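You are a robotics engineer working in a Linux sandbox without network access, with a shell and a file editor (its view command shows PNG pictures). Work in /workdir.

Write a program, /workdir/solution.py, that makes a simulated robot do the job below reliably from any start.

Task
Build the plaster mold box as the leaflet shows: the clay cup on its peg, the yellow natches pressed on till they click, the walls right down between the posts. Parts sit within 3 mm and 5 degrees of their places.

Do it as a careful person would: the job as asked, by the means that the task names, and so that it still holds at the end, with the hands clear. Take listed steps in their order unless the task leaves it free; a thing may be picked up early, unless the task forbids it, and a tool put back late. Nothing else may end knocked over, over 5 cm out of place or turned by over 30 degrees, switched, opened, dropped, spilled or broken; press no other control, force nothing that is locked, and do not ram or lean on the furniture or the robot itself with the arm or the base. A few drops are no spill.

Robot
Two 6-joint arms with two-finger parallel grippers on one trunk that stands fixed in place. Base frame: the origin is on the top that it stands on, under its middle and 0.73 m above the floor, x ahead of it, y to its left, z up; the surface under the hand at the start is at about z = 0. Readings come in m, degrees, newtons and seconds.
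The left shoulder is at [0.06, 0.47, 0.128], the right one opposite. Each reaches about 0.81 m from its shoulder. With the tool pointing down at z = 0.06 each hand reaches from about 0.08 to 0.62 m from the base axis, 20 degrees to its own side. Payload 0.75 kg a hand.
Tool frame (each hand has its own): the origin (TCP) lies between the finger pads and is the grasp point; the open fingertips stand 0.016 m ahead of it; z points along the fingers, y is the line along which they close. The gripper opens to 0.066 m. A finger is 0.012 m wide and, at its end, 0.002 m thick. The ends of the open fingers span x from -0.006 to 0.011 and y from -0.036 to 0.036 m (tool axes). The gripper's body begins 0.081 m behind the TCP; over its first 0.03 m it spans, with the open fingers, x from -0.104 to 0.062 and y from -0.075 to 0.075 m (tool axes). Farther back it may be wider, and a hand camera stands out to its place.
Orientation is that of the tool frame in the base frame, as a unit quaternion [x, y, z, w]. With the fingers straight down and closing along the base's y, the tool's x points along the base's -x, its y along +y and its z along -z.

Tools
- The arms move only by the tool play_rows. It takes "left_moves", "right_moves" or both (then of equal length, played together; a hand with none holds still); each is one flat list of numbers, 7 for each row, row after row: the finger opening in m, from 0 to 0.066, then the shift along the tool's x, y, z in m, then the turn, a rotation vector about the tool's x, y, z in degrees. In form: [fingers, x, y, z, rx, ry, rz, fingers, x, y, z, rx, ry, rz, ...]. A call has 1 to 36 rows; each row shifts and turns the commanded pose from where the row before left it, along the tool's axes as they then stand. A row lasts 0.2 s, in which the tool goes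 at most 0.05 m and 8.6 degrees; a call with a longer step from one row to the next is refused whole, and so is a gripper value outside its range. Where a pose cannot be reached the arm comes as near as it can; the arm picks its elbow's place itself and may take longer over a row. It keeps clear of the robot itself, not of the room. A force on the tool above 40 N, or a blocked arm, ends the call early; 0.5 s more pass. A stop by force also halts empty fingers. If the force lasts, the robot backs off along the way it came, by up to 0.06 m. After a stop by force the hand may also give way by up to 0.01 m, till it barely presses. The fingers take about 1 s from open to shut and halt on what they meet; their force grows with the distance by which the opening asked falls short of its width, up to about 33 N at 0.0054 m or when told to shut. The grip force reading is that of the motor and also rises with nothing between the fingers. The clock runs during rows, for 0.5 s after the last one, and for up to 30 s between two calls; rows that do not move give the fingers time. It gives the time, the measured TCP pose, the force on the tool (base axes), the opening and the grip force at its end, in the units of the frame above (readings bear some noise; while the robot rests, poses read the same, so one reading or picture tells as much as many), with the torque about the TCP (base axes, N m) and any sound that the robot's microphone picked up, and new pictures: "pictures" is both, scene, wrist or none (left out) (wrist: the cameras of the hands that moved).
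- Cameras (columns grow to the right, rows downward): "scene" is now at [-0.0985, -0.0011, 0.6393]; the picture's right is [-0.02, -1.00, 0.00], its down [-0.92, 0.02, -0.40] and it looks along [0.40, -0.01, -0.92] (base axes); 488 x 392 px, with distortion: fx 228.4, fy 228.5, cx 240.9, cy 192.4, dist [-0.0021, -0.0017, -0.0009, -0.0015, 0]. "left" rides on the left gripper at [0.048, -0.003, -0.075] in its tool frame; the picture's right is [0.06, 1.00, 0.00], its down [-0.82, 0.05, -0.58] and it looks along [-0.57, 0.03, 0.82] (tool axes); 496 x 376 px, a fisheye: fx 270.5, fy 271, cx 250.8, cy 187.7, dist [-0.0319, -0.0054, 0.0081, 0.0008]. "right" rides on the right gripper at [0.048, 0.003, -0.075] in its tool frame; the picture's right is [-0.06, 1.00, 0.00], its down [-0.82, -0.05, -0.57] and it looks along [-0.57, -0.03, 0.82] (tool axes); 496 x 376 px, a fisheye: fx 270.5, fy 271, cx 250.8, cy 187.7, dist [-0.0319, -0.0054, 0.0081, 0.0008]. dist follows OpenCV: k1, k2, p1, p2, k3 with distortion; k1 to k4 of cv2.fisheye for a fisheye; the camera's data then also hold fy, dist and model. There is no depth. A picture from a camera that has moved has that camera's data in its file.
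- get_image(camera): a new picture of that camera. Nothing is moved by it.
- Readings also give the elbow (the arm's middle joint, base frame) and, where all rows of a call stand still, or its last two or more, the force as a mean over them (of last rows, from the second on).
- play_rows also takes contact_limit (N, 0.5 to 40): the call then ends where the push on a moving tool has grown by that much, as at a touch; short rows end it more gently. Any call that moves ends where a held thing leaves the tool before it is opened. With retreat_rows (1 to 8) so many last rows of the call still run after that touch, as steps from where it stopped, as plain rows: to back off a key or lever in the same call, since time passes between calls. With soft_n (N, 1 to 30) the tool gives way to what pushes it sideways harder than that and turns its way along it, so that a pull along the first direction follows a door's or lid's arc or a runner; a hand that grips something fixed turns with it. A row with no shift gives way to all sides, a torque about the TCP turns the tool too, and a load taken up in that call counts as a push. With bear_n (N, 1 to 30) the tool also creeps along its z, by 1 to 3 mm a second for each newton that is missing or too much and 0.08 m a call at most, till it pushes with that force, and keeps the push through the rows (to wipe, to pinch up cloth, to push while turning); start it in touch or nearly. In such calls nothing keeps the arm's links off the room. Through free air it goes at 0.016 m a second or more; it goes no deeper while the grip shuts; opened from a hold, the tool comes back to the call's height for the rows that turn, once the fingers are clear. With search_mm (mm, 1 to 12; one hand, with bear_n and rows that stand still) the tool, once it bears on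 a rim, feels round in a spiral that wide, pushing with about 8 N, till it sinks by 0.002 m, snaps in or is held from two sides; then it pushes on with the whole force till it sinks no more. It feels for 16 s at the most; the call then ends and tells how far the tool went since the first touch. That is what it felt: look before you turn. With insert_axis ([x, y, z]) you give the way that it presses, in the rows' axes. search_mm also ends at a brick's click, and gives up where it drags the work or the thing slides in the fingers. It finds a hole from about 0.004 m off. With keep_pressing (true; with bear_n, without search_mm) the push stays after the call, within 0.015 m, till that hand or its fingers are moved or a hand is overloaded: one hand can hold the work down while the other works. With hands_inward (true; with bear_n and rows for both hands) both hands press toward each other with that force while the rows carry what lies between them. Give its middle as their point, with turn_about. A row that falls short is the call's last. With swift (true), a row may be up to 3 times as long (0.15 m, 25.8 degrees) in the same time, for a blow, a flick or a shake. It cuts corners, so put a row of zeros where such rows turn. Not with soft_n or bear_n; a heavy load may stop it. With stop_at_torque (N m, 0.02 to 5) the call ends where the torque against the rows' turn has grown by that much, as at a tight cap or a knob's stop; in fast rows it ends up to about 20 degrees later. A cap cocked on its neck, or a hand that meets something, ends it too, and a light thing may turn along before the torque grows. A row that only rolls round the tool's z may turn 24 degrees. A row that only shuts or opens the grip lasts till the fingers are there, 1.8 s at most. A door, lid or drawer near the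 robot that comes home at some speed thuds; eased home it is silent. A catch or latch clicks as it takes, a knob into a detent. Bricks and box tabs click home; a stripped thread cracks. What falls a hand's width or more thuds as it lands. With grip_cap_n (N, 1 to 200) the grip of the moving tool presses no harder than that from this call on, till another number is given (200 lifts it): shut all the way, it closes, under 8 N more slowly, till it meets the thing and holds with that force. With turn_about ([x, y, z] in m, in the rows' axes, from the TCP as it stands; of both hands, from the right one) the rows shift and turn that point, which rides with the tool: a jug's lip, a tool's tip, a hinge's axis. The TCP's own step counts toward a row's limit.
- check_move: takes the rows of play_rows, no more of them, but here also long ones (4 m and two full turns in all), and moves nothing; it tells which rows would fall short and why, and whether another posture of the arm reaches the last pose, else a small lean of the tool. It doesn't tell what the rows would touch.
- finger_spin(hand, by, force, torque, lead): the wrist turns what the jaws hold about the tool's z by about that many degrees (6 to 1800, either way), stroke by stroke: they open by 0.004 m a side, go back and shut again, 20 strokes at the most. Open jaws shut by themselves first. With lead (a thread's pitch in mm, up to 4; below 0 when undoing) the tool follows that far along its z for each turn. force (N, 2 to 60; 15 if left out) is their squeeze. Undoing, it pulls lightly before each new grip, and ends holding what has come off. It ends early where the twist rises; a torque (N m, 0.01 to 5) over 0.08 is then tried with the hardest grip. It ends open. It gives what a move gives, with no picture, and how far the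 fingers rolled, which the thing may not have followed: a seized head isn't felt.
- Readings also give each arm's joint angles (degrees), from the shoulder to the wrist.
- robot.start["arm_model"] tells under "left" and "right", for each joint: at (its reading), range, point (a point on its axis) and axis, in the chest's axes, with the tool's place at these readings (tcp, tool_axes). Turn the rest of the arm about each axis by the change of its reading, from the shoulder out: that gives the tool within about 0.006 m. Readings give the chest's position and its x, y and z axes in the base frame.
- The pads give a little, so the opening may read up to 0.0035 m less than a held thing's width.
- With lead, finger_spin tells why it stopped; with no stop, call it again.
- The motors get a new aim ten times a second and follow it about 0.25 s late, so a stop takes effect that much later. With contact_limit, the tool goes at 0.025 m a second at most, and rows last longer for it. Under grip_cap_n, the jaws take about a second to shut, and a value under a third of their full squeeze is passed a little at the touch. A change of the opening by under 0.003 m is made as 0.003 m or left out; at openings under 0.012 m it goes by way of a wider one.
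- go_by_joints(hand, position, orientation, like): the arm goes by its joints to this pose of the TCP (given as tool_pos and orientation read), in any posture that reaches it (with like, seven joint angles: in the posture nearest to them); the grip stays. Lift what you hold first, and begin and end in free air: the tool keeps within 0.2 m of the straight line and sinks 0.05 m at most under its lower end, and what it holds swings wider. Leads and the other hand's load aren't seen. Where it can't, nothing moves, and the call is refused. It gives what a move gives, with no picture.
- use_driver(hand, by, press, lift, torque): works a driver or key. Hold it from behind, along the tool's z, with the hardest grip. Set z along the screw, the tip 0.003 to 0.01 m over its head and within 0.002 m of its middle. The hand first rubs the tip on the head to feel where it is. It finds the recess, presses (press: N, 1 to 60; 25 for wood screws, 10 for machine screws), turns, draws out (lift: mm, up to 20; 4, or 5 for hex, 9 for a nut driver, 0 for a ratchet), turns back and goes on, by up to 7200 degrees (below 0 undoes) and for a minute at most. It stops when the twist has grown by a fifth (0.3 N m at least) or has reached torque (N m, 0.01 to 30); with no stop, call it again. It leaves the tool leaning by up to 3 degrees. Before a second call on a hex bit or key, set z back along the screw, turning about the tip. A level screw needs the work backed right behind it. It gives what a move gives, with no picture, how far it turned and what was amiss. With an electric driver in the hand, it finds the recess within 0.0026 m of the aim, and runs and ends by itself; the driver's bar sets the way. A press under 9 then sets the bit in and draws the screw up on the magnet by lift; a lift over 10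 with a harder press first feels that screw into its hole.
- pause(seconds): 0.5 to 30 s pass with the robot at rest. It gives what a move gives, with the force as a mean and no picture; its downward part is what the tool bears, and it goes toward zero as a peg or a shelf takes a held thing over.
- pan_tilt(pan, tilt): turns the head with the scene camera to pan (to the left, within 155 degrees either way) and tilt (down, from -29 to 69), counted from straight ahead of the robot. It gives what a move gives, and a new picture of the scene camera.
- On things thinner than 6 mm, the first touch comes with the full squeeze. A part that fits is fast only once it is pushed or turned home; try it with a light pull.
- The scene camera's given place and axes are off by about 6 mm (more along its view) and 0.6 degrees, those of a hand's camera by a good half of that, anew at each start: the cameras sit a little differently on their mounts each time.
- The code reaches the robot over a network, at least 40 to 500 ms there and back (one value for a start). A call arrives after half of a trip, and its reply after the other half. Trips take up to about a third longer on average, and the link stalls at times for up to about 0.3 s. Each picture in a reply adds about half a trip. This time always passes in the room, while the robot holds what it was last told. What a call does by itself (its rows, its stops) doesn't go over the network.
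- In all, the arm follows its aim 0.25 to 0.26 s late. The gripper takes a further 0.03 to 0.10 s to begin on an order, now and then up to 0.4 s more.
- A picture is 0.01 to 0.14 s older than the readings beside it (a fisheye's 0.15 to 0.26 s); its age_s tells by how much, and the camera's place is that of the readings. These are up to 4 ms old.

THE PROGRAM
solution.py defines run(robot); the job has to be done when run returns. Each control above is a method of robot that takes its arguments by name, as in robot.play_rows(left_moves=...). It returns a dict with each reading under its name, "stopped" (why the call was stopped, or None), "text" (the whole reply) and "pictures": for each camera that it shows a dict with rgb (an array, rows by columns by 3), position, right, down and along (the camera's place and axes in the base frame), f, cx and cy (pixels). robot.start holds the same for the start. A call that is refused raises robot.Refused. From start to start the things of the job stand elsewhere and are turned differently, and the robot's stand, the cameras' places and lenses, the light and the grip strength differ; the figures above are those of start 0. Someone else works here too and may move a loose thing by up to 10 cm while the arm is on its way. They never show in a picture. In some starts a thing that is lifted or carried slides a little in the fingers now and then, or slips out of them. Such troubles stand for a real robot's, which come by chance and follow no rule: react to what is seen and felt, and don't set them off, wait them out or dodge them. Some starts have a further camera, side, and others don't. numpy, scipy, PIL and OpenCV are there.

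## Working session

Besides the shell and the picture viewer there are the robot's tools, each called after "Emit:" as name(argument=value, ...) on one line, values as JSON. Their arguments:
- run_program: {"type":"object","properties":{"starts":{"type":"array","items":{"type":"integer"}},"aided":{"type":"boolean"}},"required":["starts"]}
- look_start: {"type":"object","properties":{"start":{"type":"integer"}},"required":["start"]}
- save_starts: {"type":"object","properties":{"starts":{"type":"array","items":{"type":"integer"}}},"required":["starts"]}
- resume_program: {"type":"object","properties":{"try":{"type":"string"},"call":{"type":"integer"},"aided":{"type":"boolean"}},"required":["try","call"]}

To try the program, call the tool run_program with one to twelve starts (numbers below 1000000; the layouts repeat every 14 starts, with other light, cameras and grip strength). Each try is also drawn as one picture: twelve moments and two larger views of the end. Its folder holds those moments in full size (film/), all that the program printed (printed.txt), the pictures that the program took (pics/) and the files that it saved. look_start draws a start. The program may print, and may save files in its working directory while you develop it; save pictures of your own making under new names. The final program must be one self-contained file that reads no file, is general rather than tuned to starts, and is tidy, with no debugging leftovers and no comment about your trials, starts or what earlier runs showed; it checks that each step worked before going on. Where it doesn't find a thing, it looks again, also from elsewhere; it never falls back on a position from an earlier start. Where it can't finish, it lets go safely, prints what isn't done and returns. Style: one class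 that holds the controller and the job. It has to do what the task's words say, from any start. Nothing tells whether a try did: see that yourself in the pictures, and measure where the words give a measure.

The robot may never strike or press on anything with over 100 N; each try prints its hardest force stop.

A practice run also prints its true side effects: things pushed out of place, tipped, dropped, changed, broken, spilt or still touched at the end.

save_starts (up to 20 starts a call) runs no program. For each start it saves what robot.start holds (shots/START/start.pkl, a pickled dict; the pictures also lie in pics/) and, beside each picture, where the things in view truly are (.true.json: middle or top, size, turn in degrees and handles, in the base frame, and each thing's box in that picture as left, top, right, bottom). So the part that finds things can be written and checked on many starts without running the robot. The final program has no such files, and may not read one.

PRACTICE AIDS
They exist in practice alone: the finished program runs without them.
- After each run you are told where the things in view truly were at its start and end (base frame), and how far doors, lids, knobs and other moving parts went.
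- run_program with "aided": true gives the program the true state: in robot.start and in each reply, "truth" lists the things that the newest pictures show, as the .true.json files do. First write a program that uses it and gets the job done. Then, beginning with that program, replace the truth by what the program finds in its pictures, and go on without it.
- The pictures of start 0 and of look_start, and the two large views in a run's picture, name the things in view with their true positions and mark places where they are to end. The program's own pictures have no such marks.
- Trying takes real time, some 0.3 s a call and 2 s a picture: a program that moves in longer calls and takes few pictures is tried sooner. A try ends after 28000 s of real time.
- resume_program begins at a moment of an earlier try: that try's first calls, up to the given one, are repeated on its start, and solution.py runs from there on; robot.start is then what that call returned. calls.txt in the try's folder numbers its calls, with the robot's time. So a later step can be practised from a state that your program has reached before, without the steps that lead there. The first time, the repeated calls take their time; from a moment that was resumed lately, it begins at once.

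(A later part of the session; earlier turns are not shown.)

View /workdir/v/a.png

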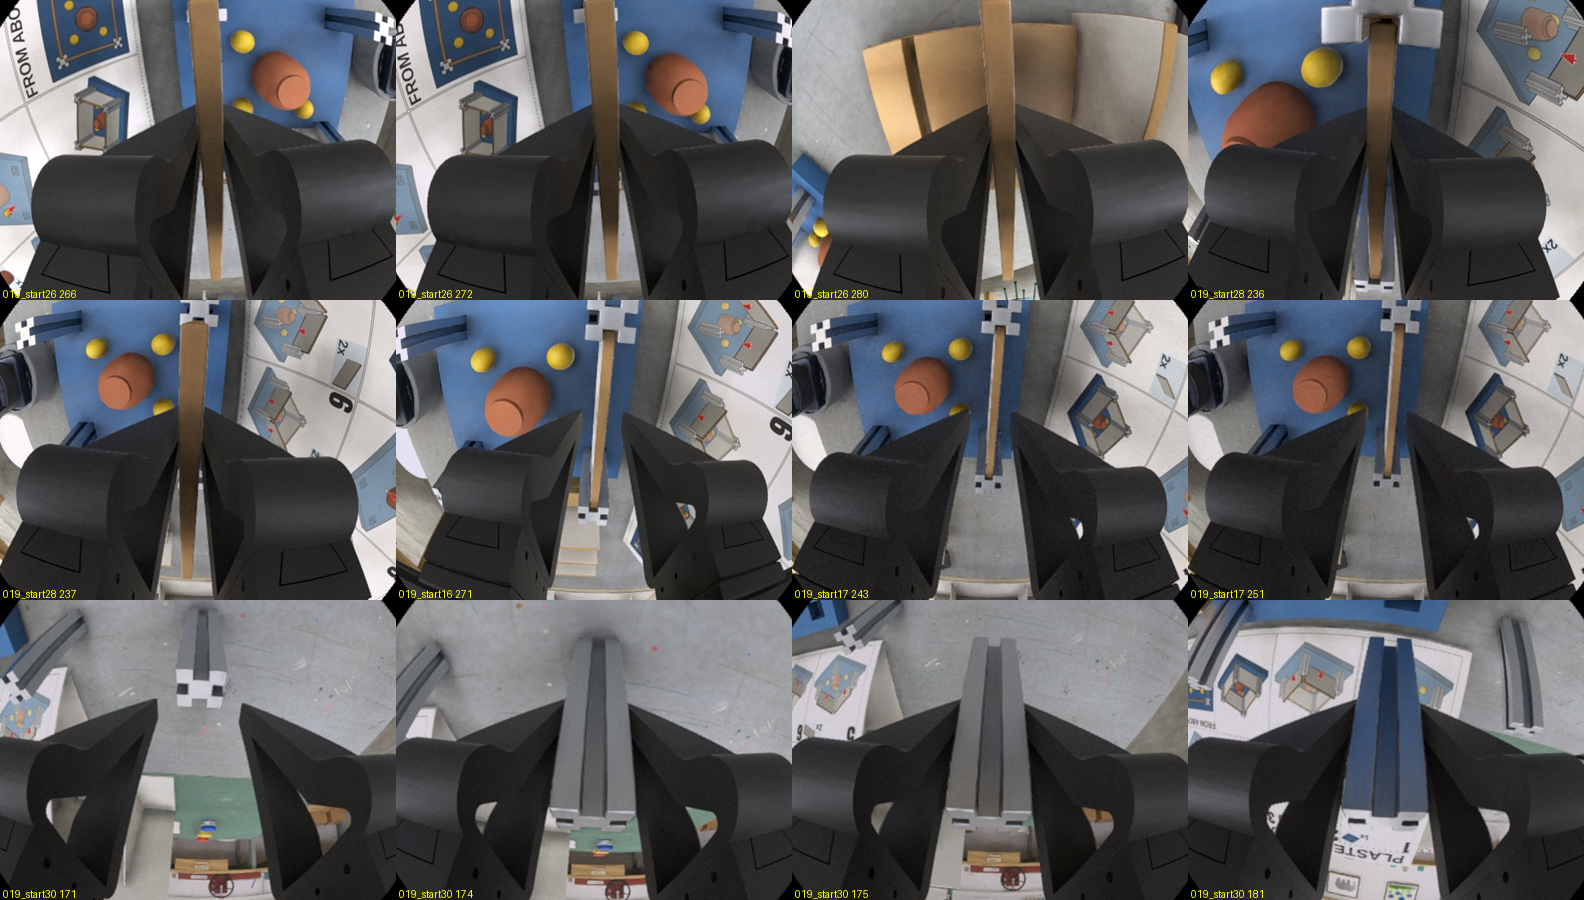

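```bash
cd /workdir && ls && wc -l src/*.py && cat mk.sh rep.sh ed.py
```

```text
__pycache__
cache.py
e1.py
e2.py
e3.py
e4.py
e5.py
e6.py
e7.py
e8.py
ed.py
fits.pkl
he.pkl
kin0.py
lib.py
mk.sh
mont.py
off.py
pics
plot.py
rep.sh
runs
shots
solution.py
src
src_016
start0
t1.py
t10.py
t10b.py
t11.py
t12.py
t13.py
t14.py
t15.py
t16.py
t17.py
t18.py
t19.py
t2.py
t20.py
t21.py
t22.py
t23.py
t24.py
t25.py
t26.py
t27.py
t28.py
t29.py
t3.py
t30.py
t31.py
t32.py
t33.py
t34.py
t35.py
t36.py
t4.py
t5.py
t6.py
t7.py
t8.py
t9.py
v
vis0.py
xlib.py
  215 src/a_head.py
  227 src/b_kin.py
  227 src/c_see.py
  151 src/d_parts.py
   41 src/dev.py
  171 src/e_plan.py
  303 src/f_job.py
 1335 total
#!/bin/bash
# mk.sh [dev script [state_N.pkl]]: builds solution.py (and lib.py for offline use)
cat src/[a-c]_*.py $(ls src/[d-y]_*.py 2>/dev/null) > lib.py
if [ -n "$1" ]; then
  cat lib.py src/dev.py "$1" > solution.py
  python3 - "$2" >> solution.py <<'P'
import sys,base64,zlib,re
f=sys.argv[1]
print('BASE =',int(re.findall(r'state_(\d+)',f)[0]) if f else 0)
print('STATE =',repr(base64.b64encode(zlib.compress(open(f,'rb').read())).decode()) if f else None)
P
else cat lib.py src/z_*.py > solution.py; fi
python3 -m py_compile solution.py
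for d in runs/$1_start*; do echo == ${d#*_} $(tail -1 $d/dev.txt | cut -c1-80) $(grep -c "PICK" $d/dev.txt) picks; grep -E "TROUBLE|SLID|LOST|SITS.*False" $d/dev.txt | cut -c1-130 | head -${2:-8}; done
def sub(p,a,b,c=1):
    p=p if '.' in p else __import__('glob').glob(f'src/{p}_*.py')[0]
    s=open(p).read(); assert a in s,(p,a); open(p,'w').write(s.replace(a,b) if c==0 else s.replace(a,b,c))
def between(p,a,b,new):
    p=p if '.' in p else __import__('glob').glob(f'src/{p}_*.py')[0]
    s=open(p).read(); i=s.index(a); j=s.index(b,i) if b else len(s); open(p,'w').write(s[:i]+new+s[j:])
```

```bash
cd /workdir && cat src/a_head.py src/b_kin.py
```

```text
"""Builds the plaster mold box: clay cup, three natches, four corner posts, four walls."""
from types import SimpleNamespace

import cv2
import numpy as np
from scipy.optimize import least_squares
from scipy.spatial.transform import Rotation

# Sizes of the kit, in metres.
BOARD_HALF, BOARD_TOP = 0.100, 0.028
SOCKET_AT, SOCKET_HALF, SOCKET_DEPTH = 0.070, 0.0124, 0.018
POST_HALF, POST_LENGTH, SLOT_HALF, CORE_HALF = 0.012, 0.098, 0.0037, 0.006
PEG_HEIGHT, STUD_HEIGHT = 0.012, 0.004
WALL_HALF, WALL_THICK, WALL_HEIGHT, RACK_FLOOR, RACK_TOP = 0.0635, 0.006, 0.076, 0.012, 0.024

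# The robot.
JOINTS = [0, 1, 3, 4, 5, 6]
STIFFNESS = np.array([43.0, 265.0, 227.0, 10.4, 37.0, 10.4])
OPEN = 0.066
PAD = np.array([0.004, 0.0, 0.012])
CARRY = 0.125
UP = np.array([0.0, 0.0, 1.0])
AROUND = np.array([(np.cos(a), np.sin(a)) for a in np.linspace(0, 2 * np.pi, 60, endpoint=False)])
# Straight silhouette edges of a finger: (x, distance outward from the pad, z) at both ends.
FINGER_EDGES = np.array([[[8.76, 3.14, 13.26], [14.75, 15.66, -15.9]],
                         [[-3.62, 0.62, 9.29], [-17.16, 4.49, -29.76]]]) * 1e-3
# Spread of an arm's unknowns: base pose, joint offsets, camera mount, sag under gravity.
CALIBRATION_SPREAD = np.r_[[0.001] * 3, 0.004, 0.004, 0.02, 0.015, 0.015, 0.06, 0.03, 0.06,
                           [0.005] * 3, [0.005] * 3, 0.001, 0.002, 0.015, 0.015]


class Trouble(Exception):
    """A step did not work out."""


def pose(rotation=np.eye(3), position=(0, 0, 0)):
    out = np.eye(4)
    out[:3, :3], out[:3, 3] = rotation, position
    return out


def shift(x=0.0, y=0.0, z=0.0):
    return pose(position=(x, y, z))


def turn(vector):
    """Rotation matrices of rotation vectors."""
    vector = np.asarray(vector, float)
    angle = np.linalg.norm(vector, axis=-1)[..., None, None] + 1e-12
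    cross = np.cross(np.eye(3), vector[..., None, :]) / angle
    return np.eye(3) + np.sin(angle) * cross + (1 - np.cos(angle)) * cross @ cross


def standing(x, y, z=0.0, yaw=0.0):
    return pose(turn(UP * yaw), (x, y, z))


def pointing(position, yaw, pitch=0.0):
    """A tool pose: fingers down, camera facing `yaw`, fingers swung forward by `pitch`."""
    return pose(turn(UP * yaw) @ turn([0, np.pi - pitch, 0]), position)


def exp(x):
    return pose(turn(x[3:6]), x[:3])


def log(T):
    return np.concatenate([T[..., :3, 3], Rotation.from_matrix(T[..., :3, :3]).as_rotvec()], -1)


def inv(T):
    return np.linalg.inv(T)


def apply(T, points):
    return np.asarray(points) @ T[:3, :3].T + T[:3, 3]


def unit(v):
    return v / (np.linalg.norm(v, axis=-1, keepdims=True) + 1e-12)


def yaw_of(T):
    return np.arctan2(T[1, 0], T[0, 0])


def wrap(angle, period=2 * np.pi):
    return (angle + period / 2) % period - period / 2


def sample(image, pixels, outside=0.0):
    grid = pixels.reshape(-1, pixels.shape[-2], 2).astype(np.float32)
    values = cv2.remap(image, grid[..., 0], grid[..., 1], cv2.INTER_LINEAR, borderValue=outside)
    return values.reshape(pixels.shape[:-1] + image.shape[2:])


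def strokes(segments, spacing, margin, least=2):
    """Points along line segments, with the direction of the segment at each."""
    points, tangents = [], []
    for a, b in np.asarray(segments, float):
        length = np.linalg.norm(b - a)
        along = np.linspace(margin, length - margin, max(least, round(length / spacing)))
        points.append(a + along[:, None] * (b - a) / length)
        tangents.append(np.tile((b - a) / length, (len(along), 1)))
    return np.vstack(points), np.vstack(tangents)


def ring(corners, z):
    """The sides of a level polygon as segments."""
    points = np.c_[corners, np.full(len(corners), z)]
    return np.stack([points, np.roll(points, -1, 0)], 1)


def rectangle(half_x, half_y, x=0.0, y=0.0):
    return np.array([(1, 1), (-1, 1), (-1, -1), (1, -1)]) * (half_x, half_y) + (x, y)


def block(place, half, rounding=0.0):
    return SimpleNamespace(place=place, half=np.array(half), rounding=rounding)


def cloud(low, high, spacing):
    """A grid of points that fills a box given in mm."""
    axes = [np.linspace(a, b, int(np.ceil((b - a) / spacing)) + 1) for a, b in zip(low, high)]
    return np.stack(np.meshgrid(*axes), -1).reshape(-1, 3) * 1e-3


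def drum(radius, low, high, x=0.0, y=0.0):
    return block(shift(x, y, (low + high) / 2), (radius, radius, (high - low) / 2), radius)


def lathed(profile, colour, **more):
    """A round kind of part: its (radius, height) profile in mm and the colour mix that it stands out in."""
    angles = np.linspace(0, 2 * np.pi, 48, endpoint=False)
    points = np.vstack([np.c_[r * np.cos(angles), r * np.sin(angles), 0 * angles + z] for r, z in profile]) * 1e-3
    radius, height = points[:, 0].max(), points[:, 2].max()
    return SimpleNamespace(points=points, colour=np.float32(colour), height=height, symmetry=0, floor=0.0, aside=0.0,
                           signal="tint", key=np.ones(len(AROUND), bool),
                           body=[drum(radius, 0, 0.68 * height), drum(0.85 * radius, 0, height)],
                           half=(radius, radius), pitches=(0, -12, 12, -24, 24), **more)


def outlined(points, tangents, solids, **more):
    """A model of straight edges, which its solids may hide; those at the top are key."""
    height = points[:, 2].max()
    return SimpleNamespace(points=points, tangents=tangents, solids=solids, signal="layers", height=height,
                           key=points[:, 2] > height - 1e-6, **more)


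def extruded(outline, height, bars, spacing, least, **more):
    """A kind of part with straight edges, made of upright bars (half x, half y, x, y)."""
    low, high = ring(outline, 0), ring(outline, height)
    outer = np.abs(outline).max(1) > CORE_HALF
    points, tangents = map(np.vstack, zip(strokes(np.r_[low, high], spacing, 0.0015, least),
                                          strokes(np.stack([low[outer, 0], high[outer, 0]], 1), 0.008, 0.004)))
    solids = [block(shift(x, y, height / 2), (a, b, height / 2)) for a, b, x, y in bars]
    return outlined(points, tangents, solids, outline=outline, half=outline.max(0),
                    body=[block(shift(z=height / 2), (*outline.max(0), height / 2))], **more)


def cut_edge(half, thick, height):
    """The four narrow faces of a plate. A point is on their outline when its face is turned to the eye and the next is not."""
    corners = np.array([(half, 0, height), (-half, 0, height), (-half, 0, 0), (half, 0, 0)])
    normals, across, rows = np.array([(0, 0, 1), (-1, 0, 0), (0, 0, -1), (1, 0, 0)]), np.array([0, thick, 0]), []
    for k in range(4):
        a, b = corners[k - 1], corners[k]
        face = [a + across, b + across, b - across, a - across]
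        for side, beyond in enumerate([np.zeros(3), normals[k], np.zeros(3), normals[k - 2]]):
            points, tangents = strokes([(face[side], face[(side + 1) % 4])], 0.009, 0.0012, 8)
            rows += [np.r_[point, tangents[0], normals[k - 1], beyond] for point in points]
    points, tangents, facing, beyond = np.hsplit(np.array(rows), 4)
    return SimpleNamespace(points=points, tangents=tangents, facing=facing, beyond=beyond, signal="tan",
                           key=(tangents[:, 0] == 0), height=height)


# The hand in its tool frame: slide, camera, bracket and wrist; and one finger, counted outward from its pad.
HAND = np.vstack([cloud((-18, -75, -92), (18, 75, -70), 12), cloud((20, -12, -88), (62, 12, -70), 12),
                  cloud((-110, -25, -132), (-36, 25, -90), 15), cloud((-35, -35, -215), (35, 35, -92), 24)])
FINGER = np.vstack([cloud((-2 - 23 * k, 0, z), (10 + 18 * k, 2 + 26 * k, z), 12)
                    for z in range(17, -70, -7) for k in [min((17 - z) / 56, 1)]])
KNUCKLE = cloud((-20, 12, -70), (22, 82, -38), 10)
# The robot's own mast and arm bases.
FIXTURES = [drum(0.047, 0, 0.05), drum(0.036, 0, 0.1), block(shift(-0.02, 0, 0.3), (0.034, 0.014, 0.3)),
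            *[drum(radius, 0, top, 0.06, y) for y in (0.47, -0.47) for radius, top in ((0.105, 0.02), (0.07, 0.15))]]

# The parts, with their origins in the middle of the foot. `grips` are the heights at which the pads may take one,
# `aside` is how far off its middle, and `pitches` are the leans of the hand in degrees.
SLOTTED_SIDE = np.array([(POST_HALF, -SLOT_HALF), (CORE_HALF, -SLOT_HALF), (CORE_HALF, SLOT_HALF),
                         (POST_HALF, SLOT_HALF), (POST_HALF, POST_HALF)])
BAR_HALF, BAR_AT = (POST_HALF - SLOT_HALF) / 2, (POST_HALF + SLOT_HALF) / 2
CUP = lathed([(26.7, 0), (27, 10), (26.2, 20), (25.1, 28), (24.1, 35), (22.6, 40), (17.2, 50), (14.3, 53.5)], (1, -1, 0),
             name="cup", opening=OPEN, grips=(0.022,))
NATCH = lathed([(10.8, 0)] + [(11.2 * np.cos(a), 10.5 + 9.5 * np.sin(a)) for a in np.linspace(0, np.pi / 2, 8)],
               (0.5, 0.5, -1), name="natch", opening=0.036, grips=(0.009,))
POST = extruded(np.vstack([SLOTTED_SIDE @ turn(UP * k * np.pi / 2)[:2, :2].T for k in range(4)]), POST_LENGTH,
                [(CORE_HALF, CORE_HALF, 0, 0)] + [(BAR_HALF, BAR_HALF, x, y) for x, y in rectangle(BAR_AT, BAR_AT)],
                0.003, 2, name="post", symmetry=4, floor=0.0, opening=0.038, grips=(0.05, 0.063, 0.076), aside=0.0,
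                pitches=(10, 20, 0, -10))
WALL = extruded(rectangle(WALL_HALF, WALL_THICK / 2), WALL_HEIGHT, [(WALL_HALF, WALL_THICK / 2, 0, 0)],
                0.005, 5, name="wall", symmetry=2, floor=RACK_FLOOR, opening=0.02, grips=(0.036,), aside=0.02,
                pitches=(0, 10, -10))
WALL_EDGE = cut_edge(WALL_HALF, WALL_THICK / 2 - 0.00025, WALL_HEIGHT)
POST_TOPS = outlined(*strokes(np.vstack([ring(POST.outline + at, POST_LENGTH - SOCKET_DEPTH)
                                         for at in rectangle(SOCKET_AT, SOCKET_AT)]), 0.003, 0.0015), [])


class MoldBoxJob:
    """Controller and job. All positions are in the base frame, as the hand cameras see them."""

    def __init__(self, robot):
        self.robot = robot
        self.left, self.right = self.make_arm("left", 1), self.make_arm("right", -1)
        self.board, self.leaflet = None, []
        self.loose, self.goals, self.retrying = [], [], False

    # ---------------------------------------------------------------- kinematics

    def make_arm(self, name, side):
        start = self.robot.start
        model, chest = start["arm_model"][name], np.array(start["chest position"])
        tool_axes = Rotation.from_matrix(np.array(model["tool_axes"]).T).as_matrix()
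        arm = SimpleNamespace(
            name=name, side=side, q0=np.radians(model["at"])[JOINTS],
            points=np.array(model["point"])[JOINTS] + chest, axes=unit(np.array(model["axis"])[JOINTS]),
            limits=np.radians(model["range"])[JOINTS], tool0=pose(tool_axes, model["tcp"] + chest),
            calibration=np.zeros(len(CALIBRATION_SPREAD)), views=[], bias=np.zeros(6), opening=OPEN,
            pushing=None, lead=np.zeros(6), held=None, hold=None, heard="", surveyed=False, gain=None)
        self.read(arm, start)
        picture = start["pictures"][name]
        axes = Rotation.from_matrix(np.c_[picture["right"], picture["down"], picture["along"]]).as_matrix()
        arm.mount = inv(arm.tool0) @ pose(axes, picture["position"])
        arm.aim, arm.anchored = arm.q + self.sag(arm, arm.q), False
        return arm

    @staticmethod
    def chain(arm, q):
        """Tool pose as the motors would read it, and each joint's axis and place."""
        turns = turn(arm.axes * (q - arm.q0)[..., None])
        link = np.broadcast_to(np.eye(4), turns.shape[:-2] + (4, 4)).copy()
        link[..., :3, :3] = turns
        link[..., :3, 3] = arm.points - (turns @ arm.points[..., None])[..., 0]
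        for j in range(1, 6):
            link[..., j, :, :] = link[..., j - 1, :, :] @ link[..., j, :, :]
        axes = (link[..., :3, :3] @ arm.axes[..., None])[..., 0]
        points = (link[..., :3, :3] @ arm.points[..., None])[..., 0] + link[..., :3, 3]
        return link[..., 5, :, :] @ arm.tool0, axes, points

    def jacobian(self, arm, q):
        tool, axes, points = self.chain(arm, q)
        return np.c_[np.cross(axes, tool[:3, 3] - points), axes].T

    def gravity(self, arm, q):
        """Rough torque of the arm's own weight about each joint."""
        tool, axes, points = self.chain(arm, q)
        weights = [(1, 8.0, (points[..., 1, :] + points[..., 2, :]) / 2),
                   (3, 8.0, 0.25 * points[..., 2, :] + 0.75 * points[..., 4, :]),
                   (4, 9.0, tool[..., :3, 3] - 0.11 * tool[..., :3, 2])]
        torque = np.zeros(q.shape)
        for last, weight, centre in weights:
            about = (axes * np.cross(centre[..., None, :] - points, -weight * UP)).sum(-1)
            torque[..., :last + 1] += about[..., :last + 1]
        return torque

    def tool(self, arm, q=None, calibration=None):
        """Where the tool truly is at the motor readings q."""
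        q = arm.q if q is None else q
        c = arm.calibration if calibration is None else calibration
        bent = q + np.r_[0, c[6:11]] + np.r_[0, c[17:21], 0] * self.gravity(arm, q)
        base = shift(*arm.points[0])
        return base @ exp(c[:6]) @ inv(base) @ self.chain(arm, bent)[0]

    @staticmethod
    def lens(arm, calibration=None):
        """The camera's pose in the tool frame."""
        return arm.mount @ exp((arm.calibration if calibration is None else calibration)[11:17])

    def solve(self, arm, target, q=None):
        """Motor readings that put the tool at the target, or None where it is out of easy reach."""
        if q is None:
            wrist = apply(target, (0, 0, -0.2)) - arm.points[1]
            home = self.chain(arm, arm.q0)[2][4] - arm.points[1]
            swing = wrap(np.arctan2(wrist[1], wrist[0]) - np.arctan2(home[1], home[0]))
            q = np.array([arm.q0[0] + swing * arm.axes[0, 2], 0.0, 1.6, 0.0, 1.5, 0.0])
            roll = log(inv(self.chain(arm, q)[0]) @ target)[5]
            q[5] = roll * np.sign(arm.axes[5] @ arm.tool0[:3, 2])
        for _ in range(40):
            now = self.tool(arm, q)
            error = np.r_[target[:3, 3] - now[:3, 3], log(target @ inv(now))[3:]]
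            if np.abs(error).max() < 1e-5:
                within = (q > arm.limits[:, 0] + 0.05) & (q < arm.limits[:, 1] - 0.05)
                return q if within.all() and q[2] > 0.45 else None
            jacobian = self.jacobian(arm, q)
            step = np.linalg.solve(jacobian.T @ jacobian + 1e-5 * np.eye(6), jacobian.T @ error)
            q = q + step * min(1.0, 0.4 / np.abs(step).max())
        return None

    # ---------------------------------------------------------------- motion

    def read(self, arm, reply):
        """Takes the arm's state from a reply; the tool pose refines the coarse joint readings."""
        q = np.radians(reply[arm.name + "_joint angles"])[JOINTS]
        seen = pose(Rotation.from_quat(reply[arm.name + "_orientation"]).as_matrix(), reply[arm.name + "_tool_pos"])
        tool = self.chain(arm, q)[0]
        error = np.r_[seen[:3, 3] - tool[:3, 3], log(seen @ inv(tool))[3:]]
        weight = np.repeat([10.0, 1.7], 3)
        system = np.r_[self.jacobian(arm, q) * weight[:, None], np.eye(6)]
        arm.q = q + np.linalg.lstsq(system, np.r_[error * weight, np.zeros(6)], rcond=None)[0]
        arm.width, arm.reply = reply[arm.name + "_width"], reply
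        arm.heard += "".join(line for line in reply["text"].splitlines() if line.startswith("heard"))

    def sag(self, arm, q):
        """How far each joint's aim must lie from where it is to rest."""
        return np.radians([0, -0.135, -0.11, 0, 0, 0]) * self.gravity(arm, q) + arm.bias

    def friction(self, arm, q):
        """How far each joint trails its aim while it moves."""
        return np.radians([0.15, 0.2, 0.42, 0.2, 0.2, 0.15]
                          + np.array([0, 0.07, 0, 0, 0, 0]) * np.abs(self.gravity(arm, q)))

    def rows(self, arm, aims):
        """The rows that take the arm's aim through these joint positions."""
        tools = self.chain(arm, np.array([arm.aim, *aims]))[0]
        steps = log(inv(tools[:-1]) @ tools[1:])
        rows = np.c_[np.full(len(steps), arm.opening), steps[:, :3], np.degrees(steps[:, 3:])]
        return {arm.name + "_moves": rows.ravel().tolist()}

    def play(self, arm, aims, **options):
        """Plays one row for each joint aim, split up where a step is too long."""
        steps, last = [], arm.aim
        for aim in aims:
            step = log(inv(self.chain(arm, last)[0]) @ self.chain(arm, aim)[0])
            count = int(max(np.linalg.norm(step[:3]) / 0.04, np.linalg.norm(step[3:]) / 0.13)) + 1
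            steps += [last + (aim - last) * (k + 1) / count for k in range(count)]
            last = aim
        pictures = options.pop("pictures", "none")
        for first in range(0, len(steps), 36):
            reply = self.robot.play_rows(**self.rows(arm, steps[first:first + 36]), **options,
                                         pictures=pictures if first + 36 >= len(steps) else "none")
            self.read(arm, reply)
            arm.aim = steps[first:first + 36][-1]
            if reply["stopped"] or "out of reach" in reply["text"]:
                arm.aim, arm.anchored = arm.q + self.sag(arm, arm.q), False
                return False
        return True

    def anchor(self, arm):
        """Gives the arm an absolute aim at the place where it stands, in free air."""
        arm.bias = np.zeros(6)
        aim = arm.q + self.sag(arm, arm.q)
        tool = self.chain(arm, aim)[0]
        reply = self.robot.go_by_joints(
            hand=arm.name, position=tool[:3, 3].tolist(),
            orientation=Rotation.from_matrix(tool[:3, :3]).as_quat().tolist(),
            like=np.degrees(np.insert(aim, 2, 0.0)).tolist())
        self.read(arm, reply)
        arm.aim, arm.anchored = aim, True

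    def follow(self, arm, path, learn=True, **options):
        """Goes through joint positions, leading each joint by its friction, and comes to rest."""
        path, arm.pushing, arm.lead = np.array([arm.q] + list(path)), None, np.zeros(6)
        steps = np.diff(path, axis=0)
        lead = np.tanh(steps / (np.radians(0.06) / len(steps)))
        aims = path[1:] + self.sag(arm, path[1:]) + lead * self.friction(arm, path[1:])
        rest = path[-1] + self.sag(arm, path[-1])
        if not self.play(arm, [*aims, aims[-1], aims[-1]] + [rest] * (3 if "pictures" in options else 1), **options):
            return False
        if learn:
            arm.bias += 0.3 * np.clip(path[-1] - arm.q, -0.02, 0.02)
        return True

    def line(self, arm, target, step=0.012, start=None):
        """Joint positions along the straight line to the target."""
        q = arm.q if start is None else start
        begin = self.tool(arm, q)
        way = np.r_[target[:3, 3] - begin[:3, 3], log(target @ inv(begin))[3:]]
        count = int(max(np.linalg.norm(way[:3]) / step, np.linalg.norm(way[3:]) / 0.08)) + 1
        path = []
        for k in np.arange(1, count + 1) / count:
            q = self.solve(arm, pose(turn(k * way[3:]) @ begin[:3, :3], begin[:3, 3] + k * way[:3]), q)
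            if q is None:
                raise Trouble(f"the {arm.name} arm cannot reach its goal")
            path.append(q)
        return path

    def move(self, arm, target, step=0.012, **options):
        if not self.follow(arm, self.line(arm, target, step), **options):
            raise Trouble(f"the {arm.name} arm was stopped on its way")

    def swing(self, arm, target):
        """Joint positions to the target by way of the free lane between the mast and the leaflet."""
        goal = self.solve(arm, target)
        if goal is None:
            raise Trouble(f"the {arm.name} arm cannot reach its goal")
        ends = self.tool(arm)[:3, 3], target[:3, 3]
        route = np.array([ends[0], *ends, ends[1]])
        if np.linalg.norm(ends[1] - ends[0]) > 0.1:
            route[1:3, 0], route[1:3, 2] = np.clip(route[1:3, 0], 0.13, 0.26), route[:, 2].max()
        way = np.r_[0, np.cumsum(np.linalg.norm(np.diff(route, axis=0), axis=1) + 1e-6)]
        count = int(max(np.abs(goal - arm.q).max() / 0.09, way[-1] / 0.025)) + 3
        path = []
        for k in (1 - np.cos(np.pi * np.arange(1, count + 1) / count)) / 4 + np.arange(1, count + 1) / count / 2:
            q = arm.q + k * (goal - arm.q)
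            position = [np.interp(k * way[-1], way, route[:, axis]) for axis in range(3)]
            path.append(self.solve(arm, pose(self.tool(arm, q)[:3, :3], position), q))
        return [q for q in path if q is not None]

    def travel(self, arm, target, **options):
        if not self.follow(arm, self.swing(arm, target), **options):
            raise Trouble(f"the {arm.name} arm was stopped on its way")

    def settle(self, arm, target, tolerance, point=(0, 0, 0), tries=5):
        """Corrects the arm till a point of the tool is where the target has it."""
        for _ in range(tries):
            miss = apply(target, point) - apply(self.tool(arm), point)
            if np.linalg.norm(miss * (1, 1, 0.5)) < tolerance:
                return True
            self.move(arm, target)
        return False

    def push(self, arm, stages, point, **options):
        """Goes through (tool pose, force, rows) stages, bearing with each force at a point of the tool."""
        aims, (q, force) = [], arm.pushing or (arm.q, np.zeros(3))
        for target, next_force, count in stages:
            goal = self.solve(arm, target, q)
            if goal is None:
                raise Trouble(f"the {arm.name} arm cannot reach its goal")
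            moving = np.tanh((goal - q) / np.radians(0.06))
            arm.lead = np.where(np.abs(goal - q) > 1e-4, moving, arm.lead)
            for k in np.arange(1, count + 1) / count:
                now = q + k * (goal - q)
                place = apply(self.tool(arm, now), point)
                lever = [apply(self.tool(arm, now + 1e-4 * joint), point) - place for joint in np.eye(6)]
                torque = np.array(lever) / 1e-4 @ (force + k * (next_force - force))
                aims.append(now + self.sag(arm, now) + arm.lead * self.friction(arm, now) + torque / STIFFNESS)
            q, force = goal, np.asarray(next_force, float)
        arm.pushing = q, force
        return self.play(arm, aims + aims[-1:], **options)

    def fingers(self, arm, opening, **options):
        arm.opening = opening
        self.play(arm, [arm.aim] * 3, **options)
```

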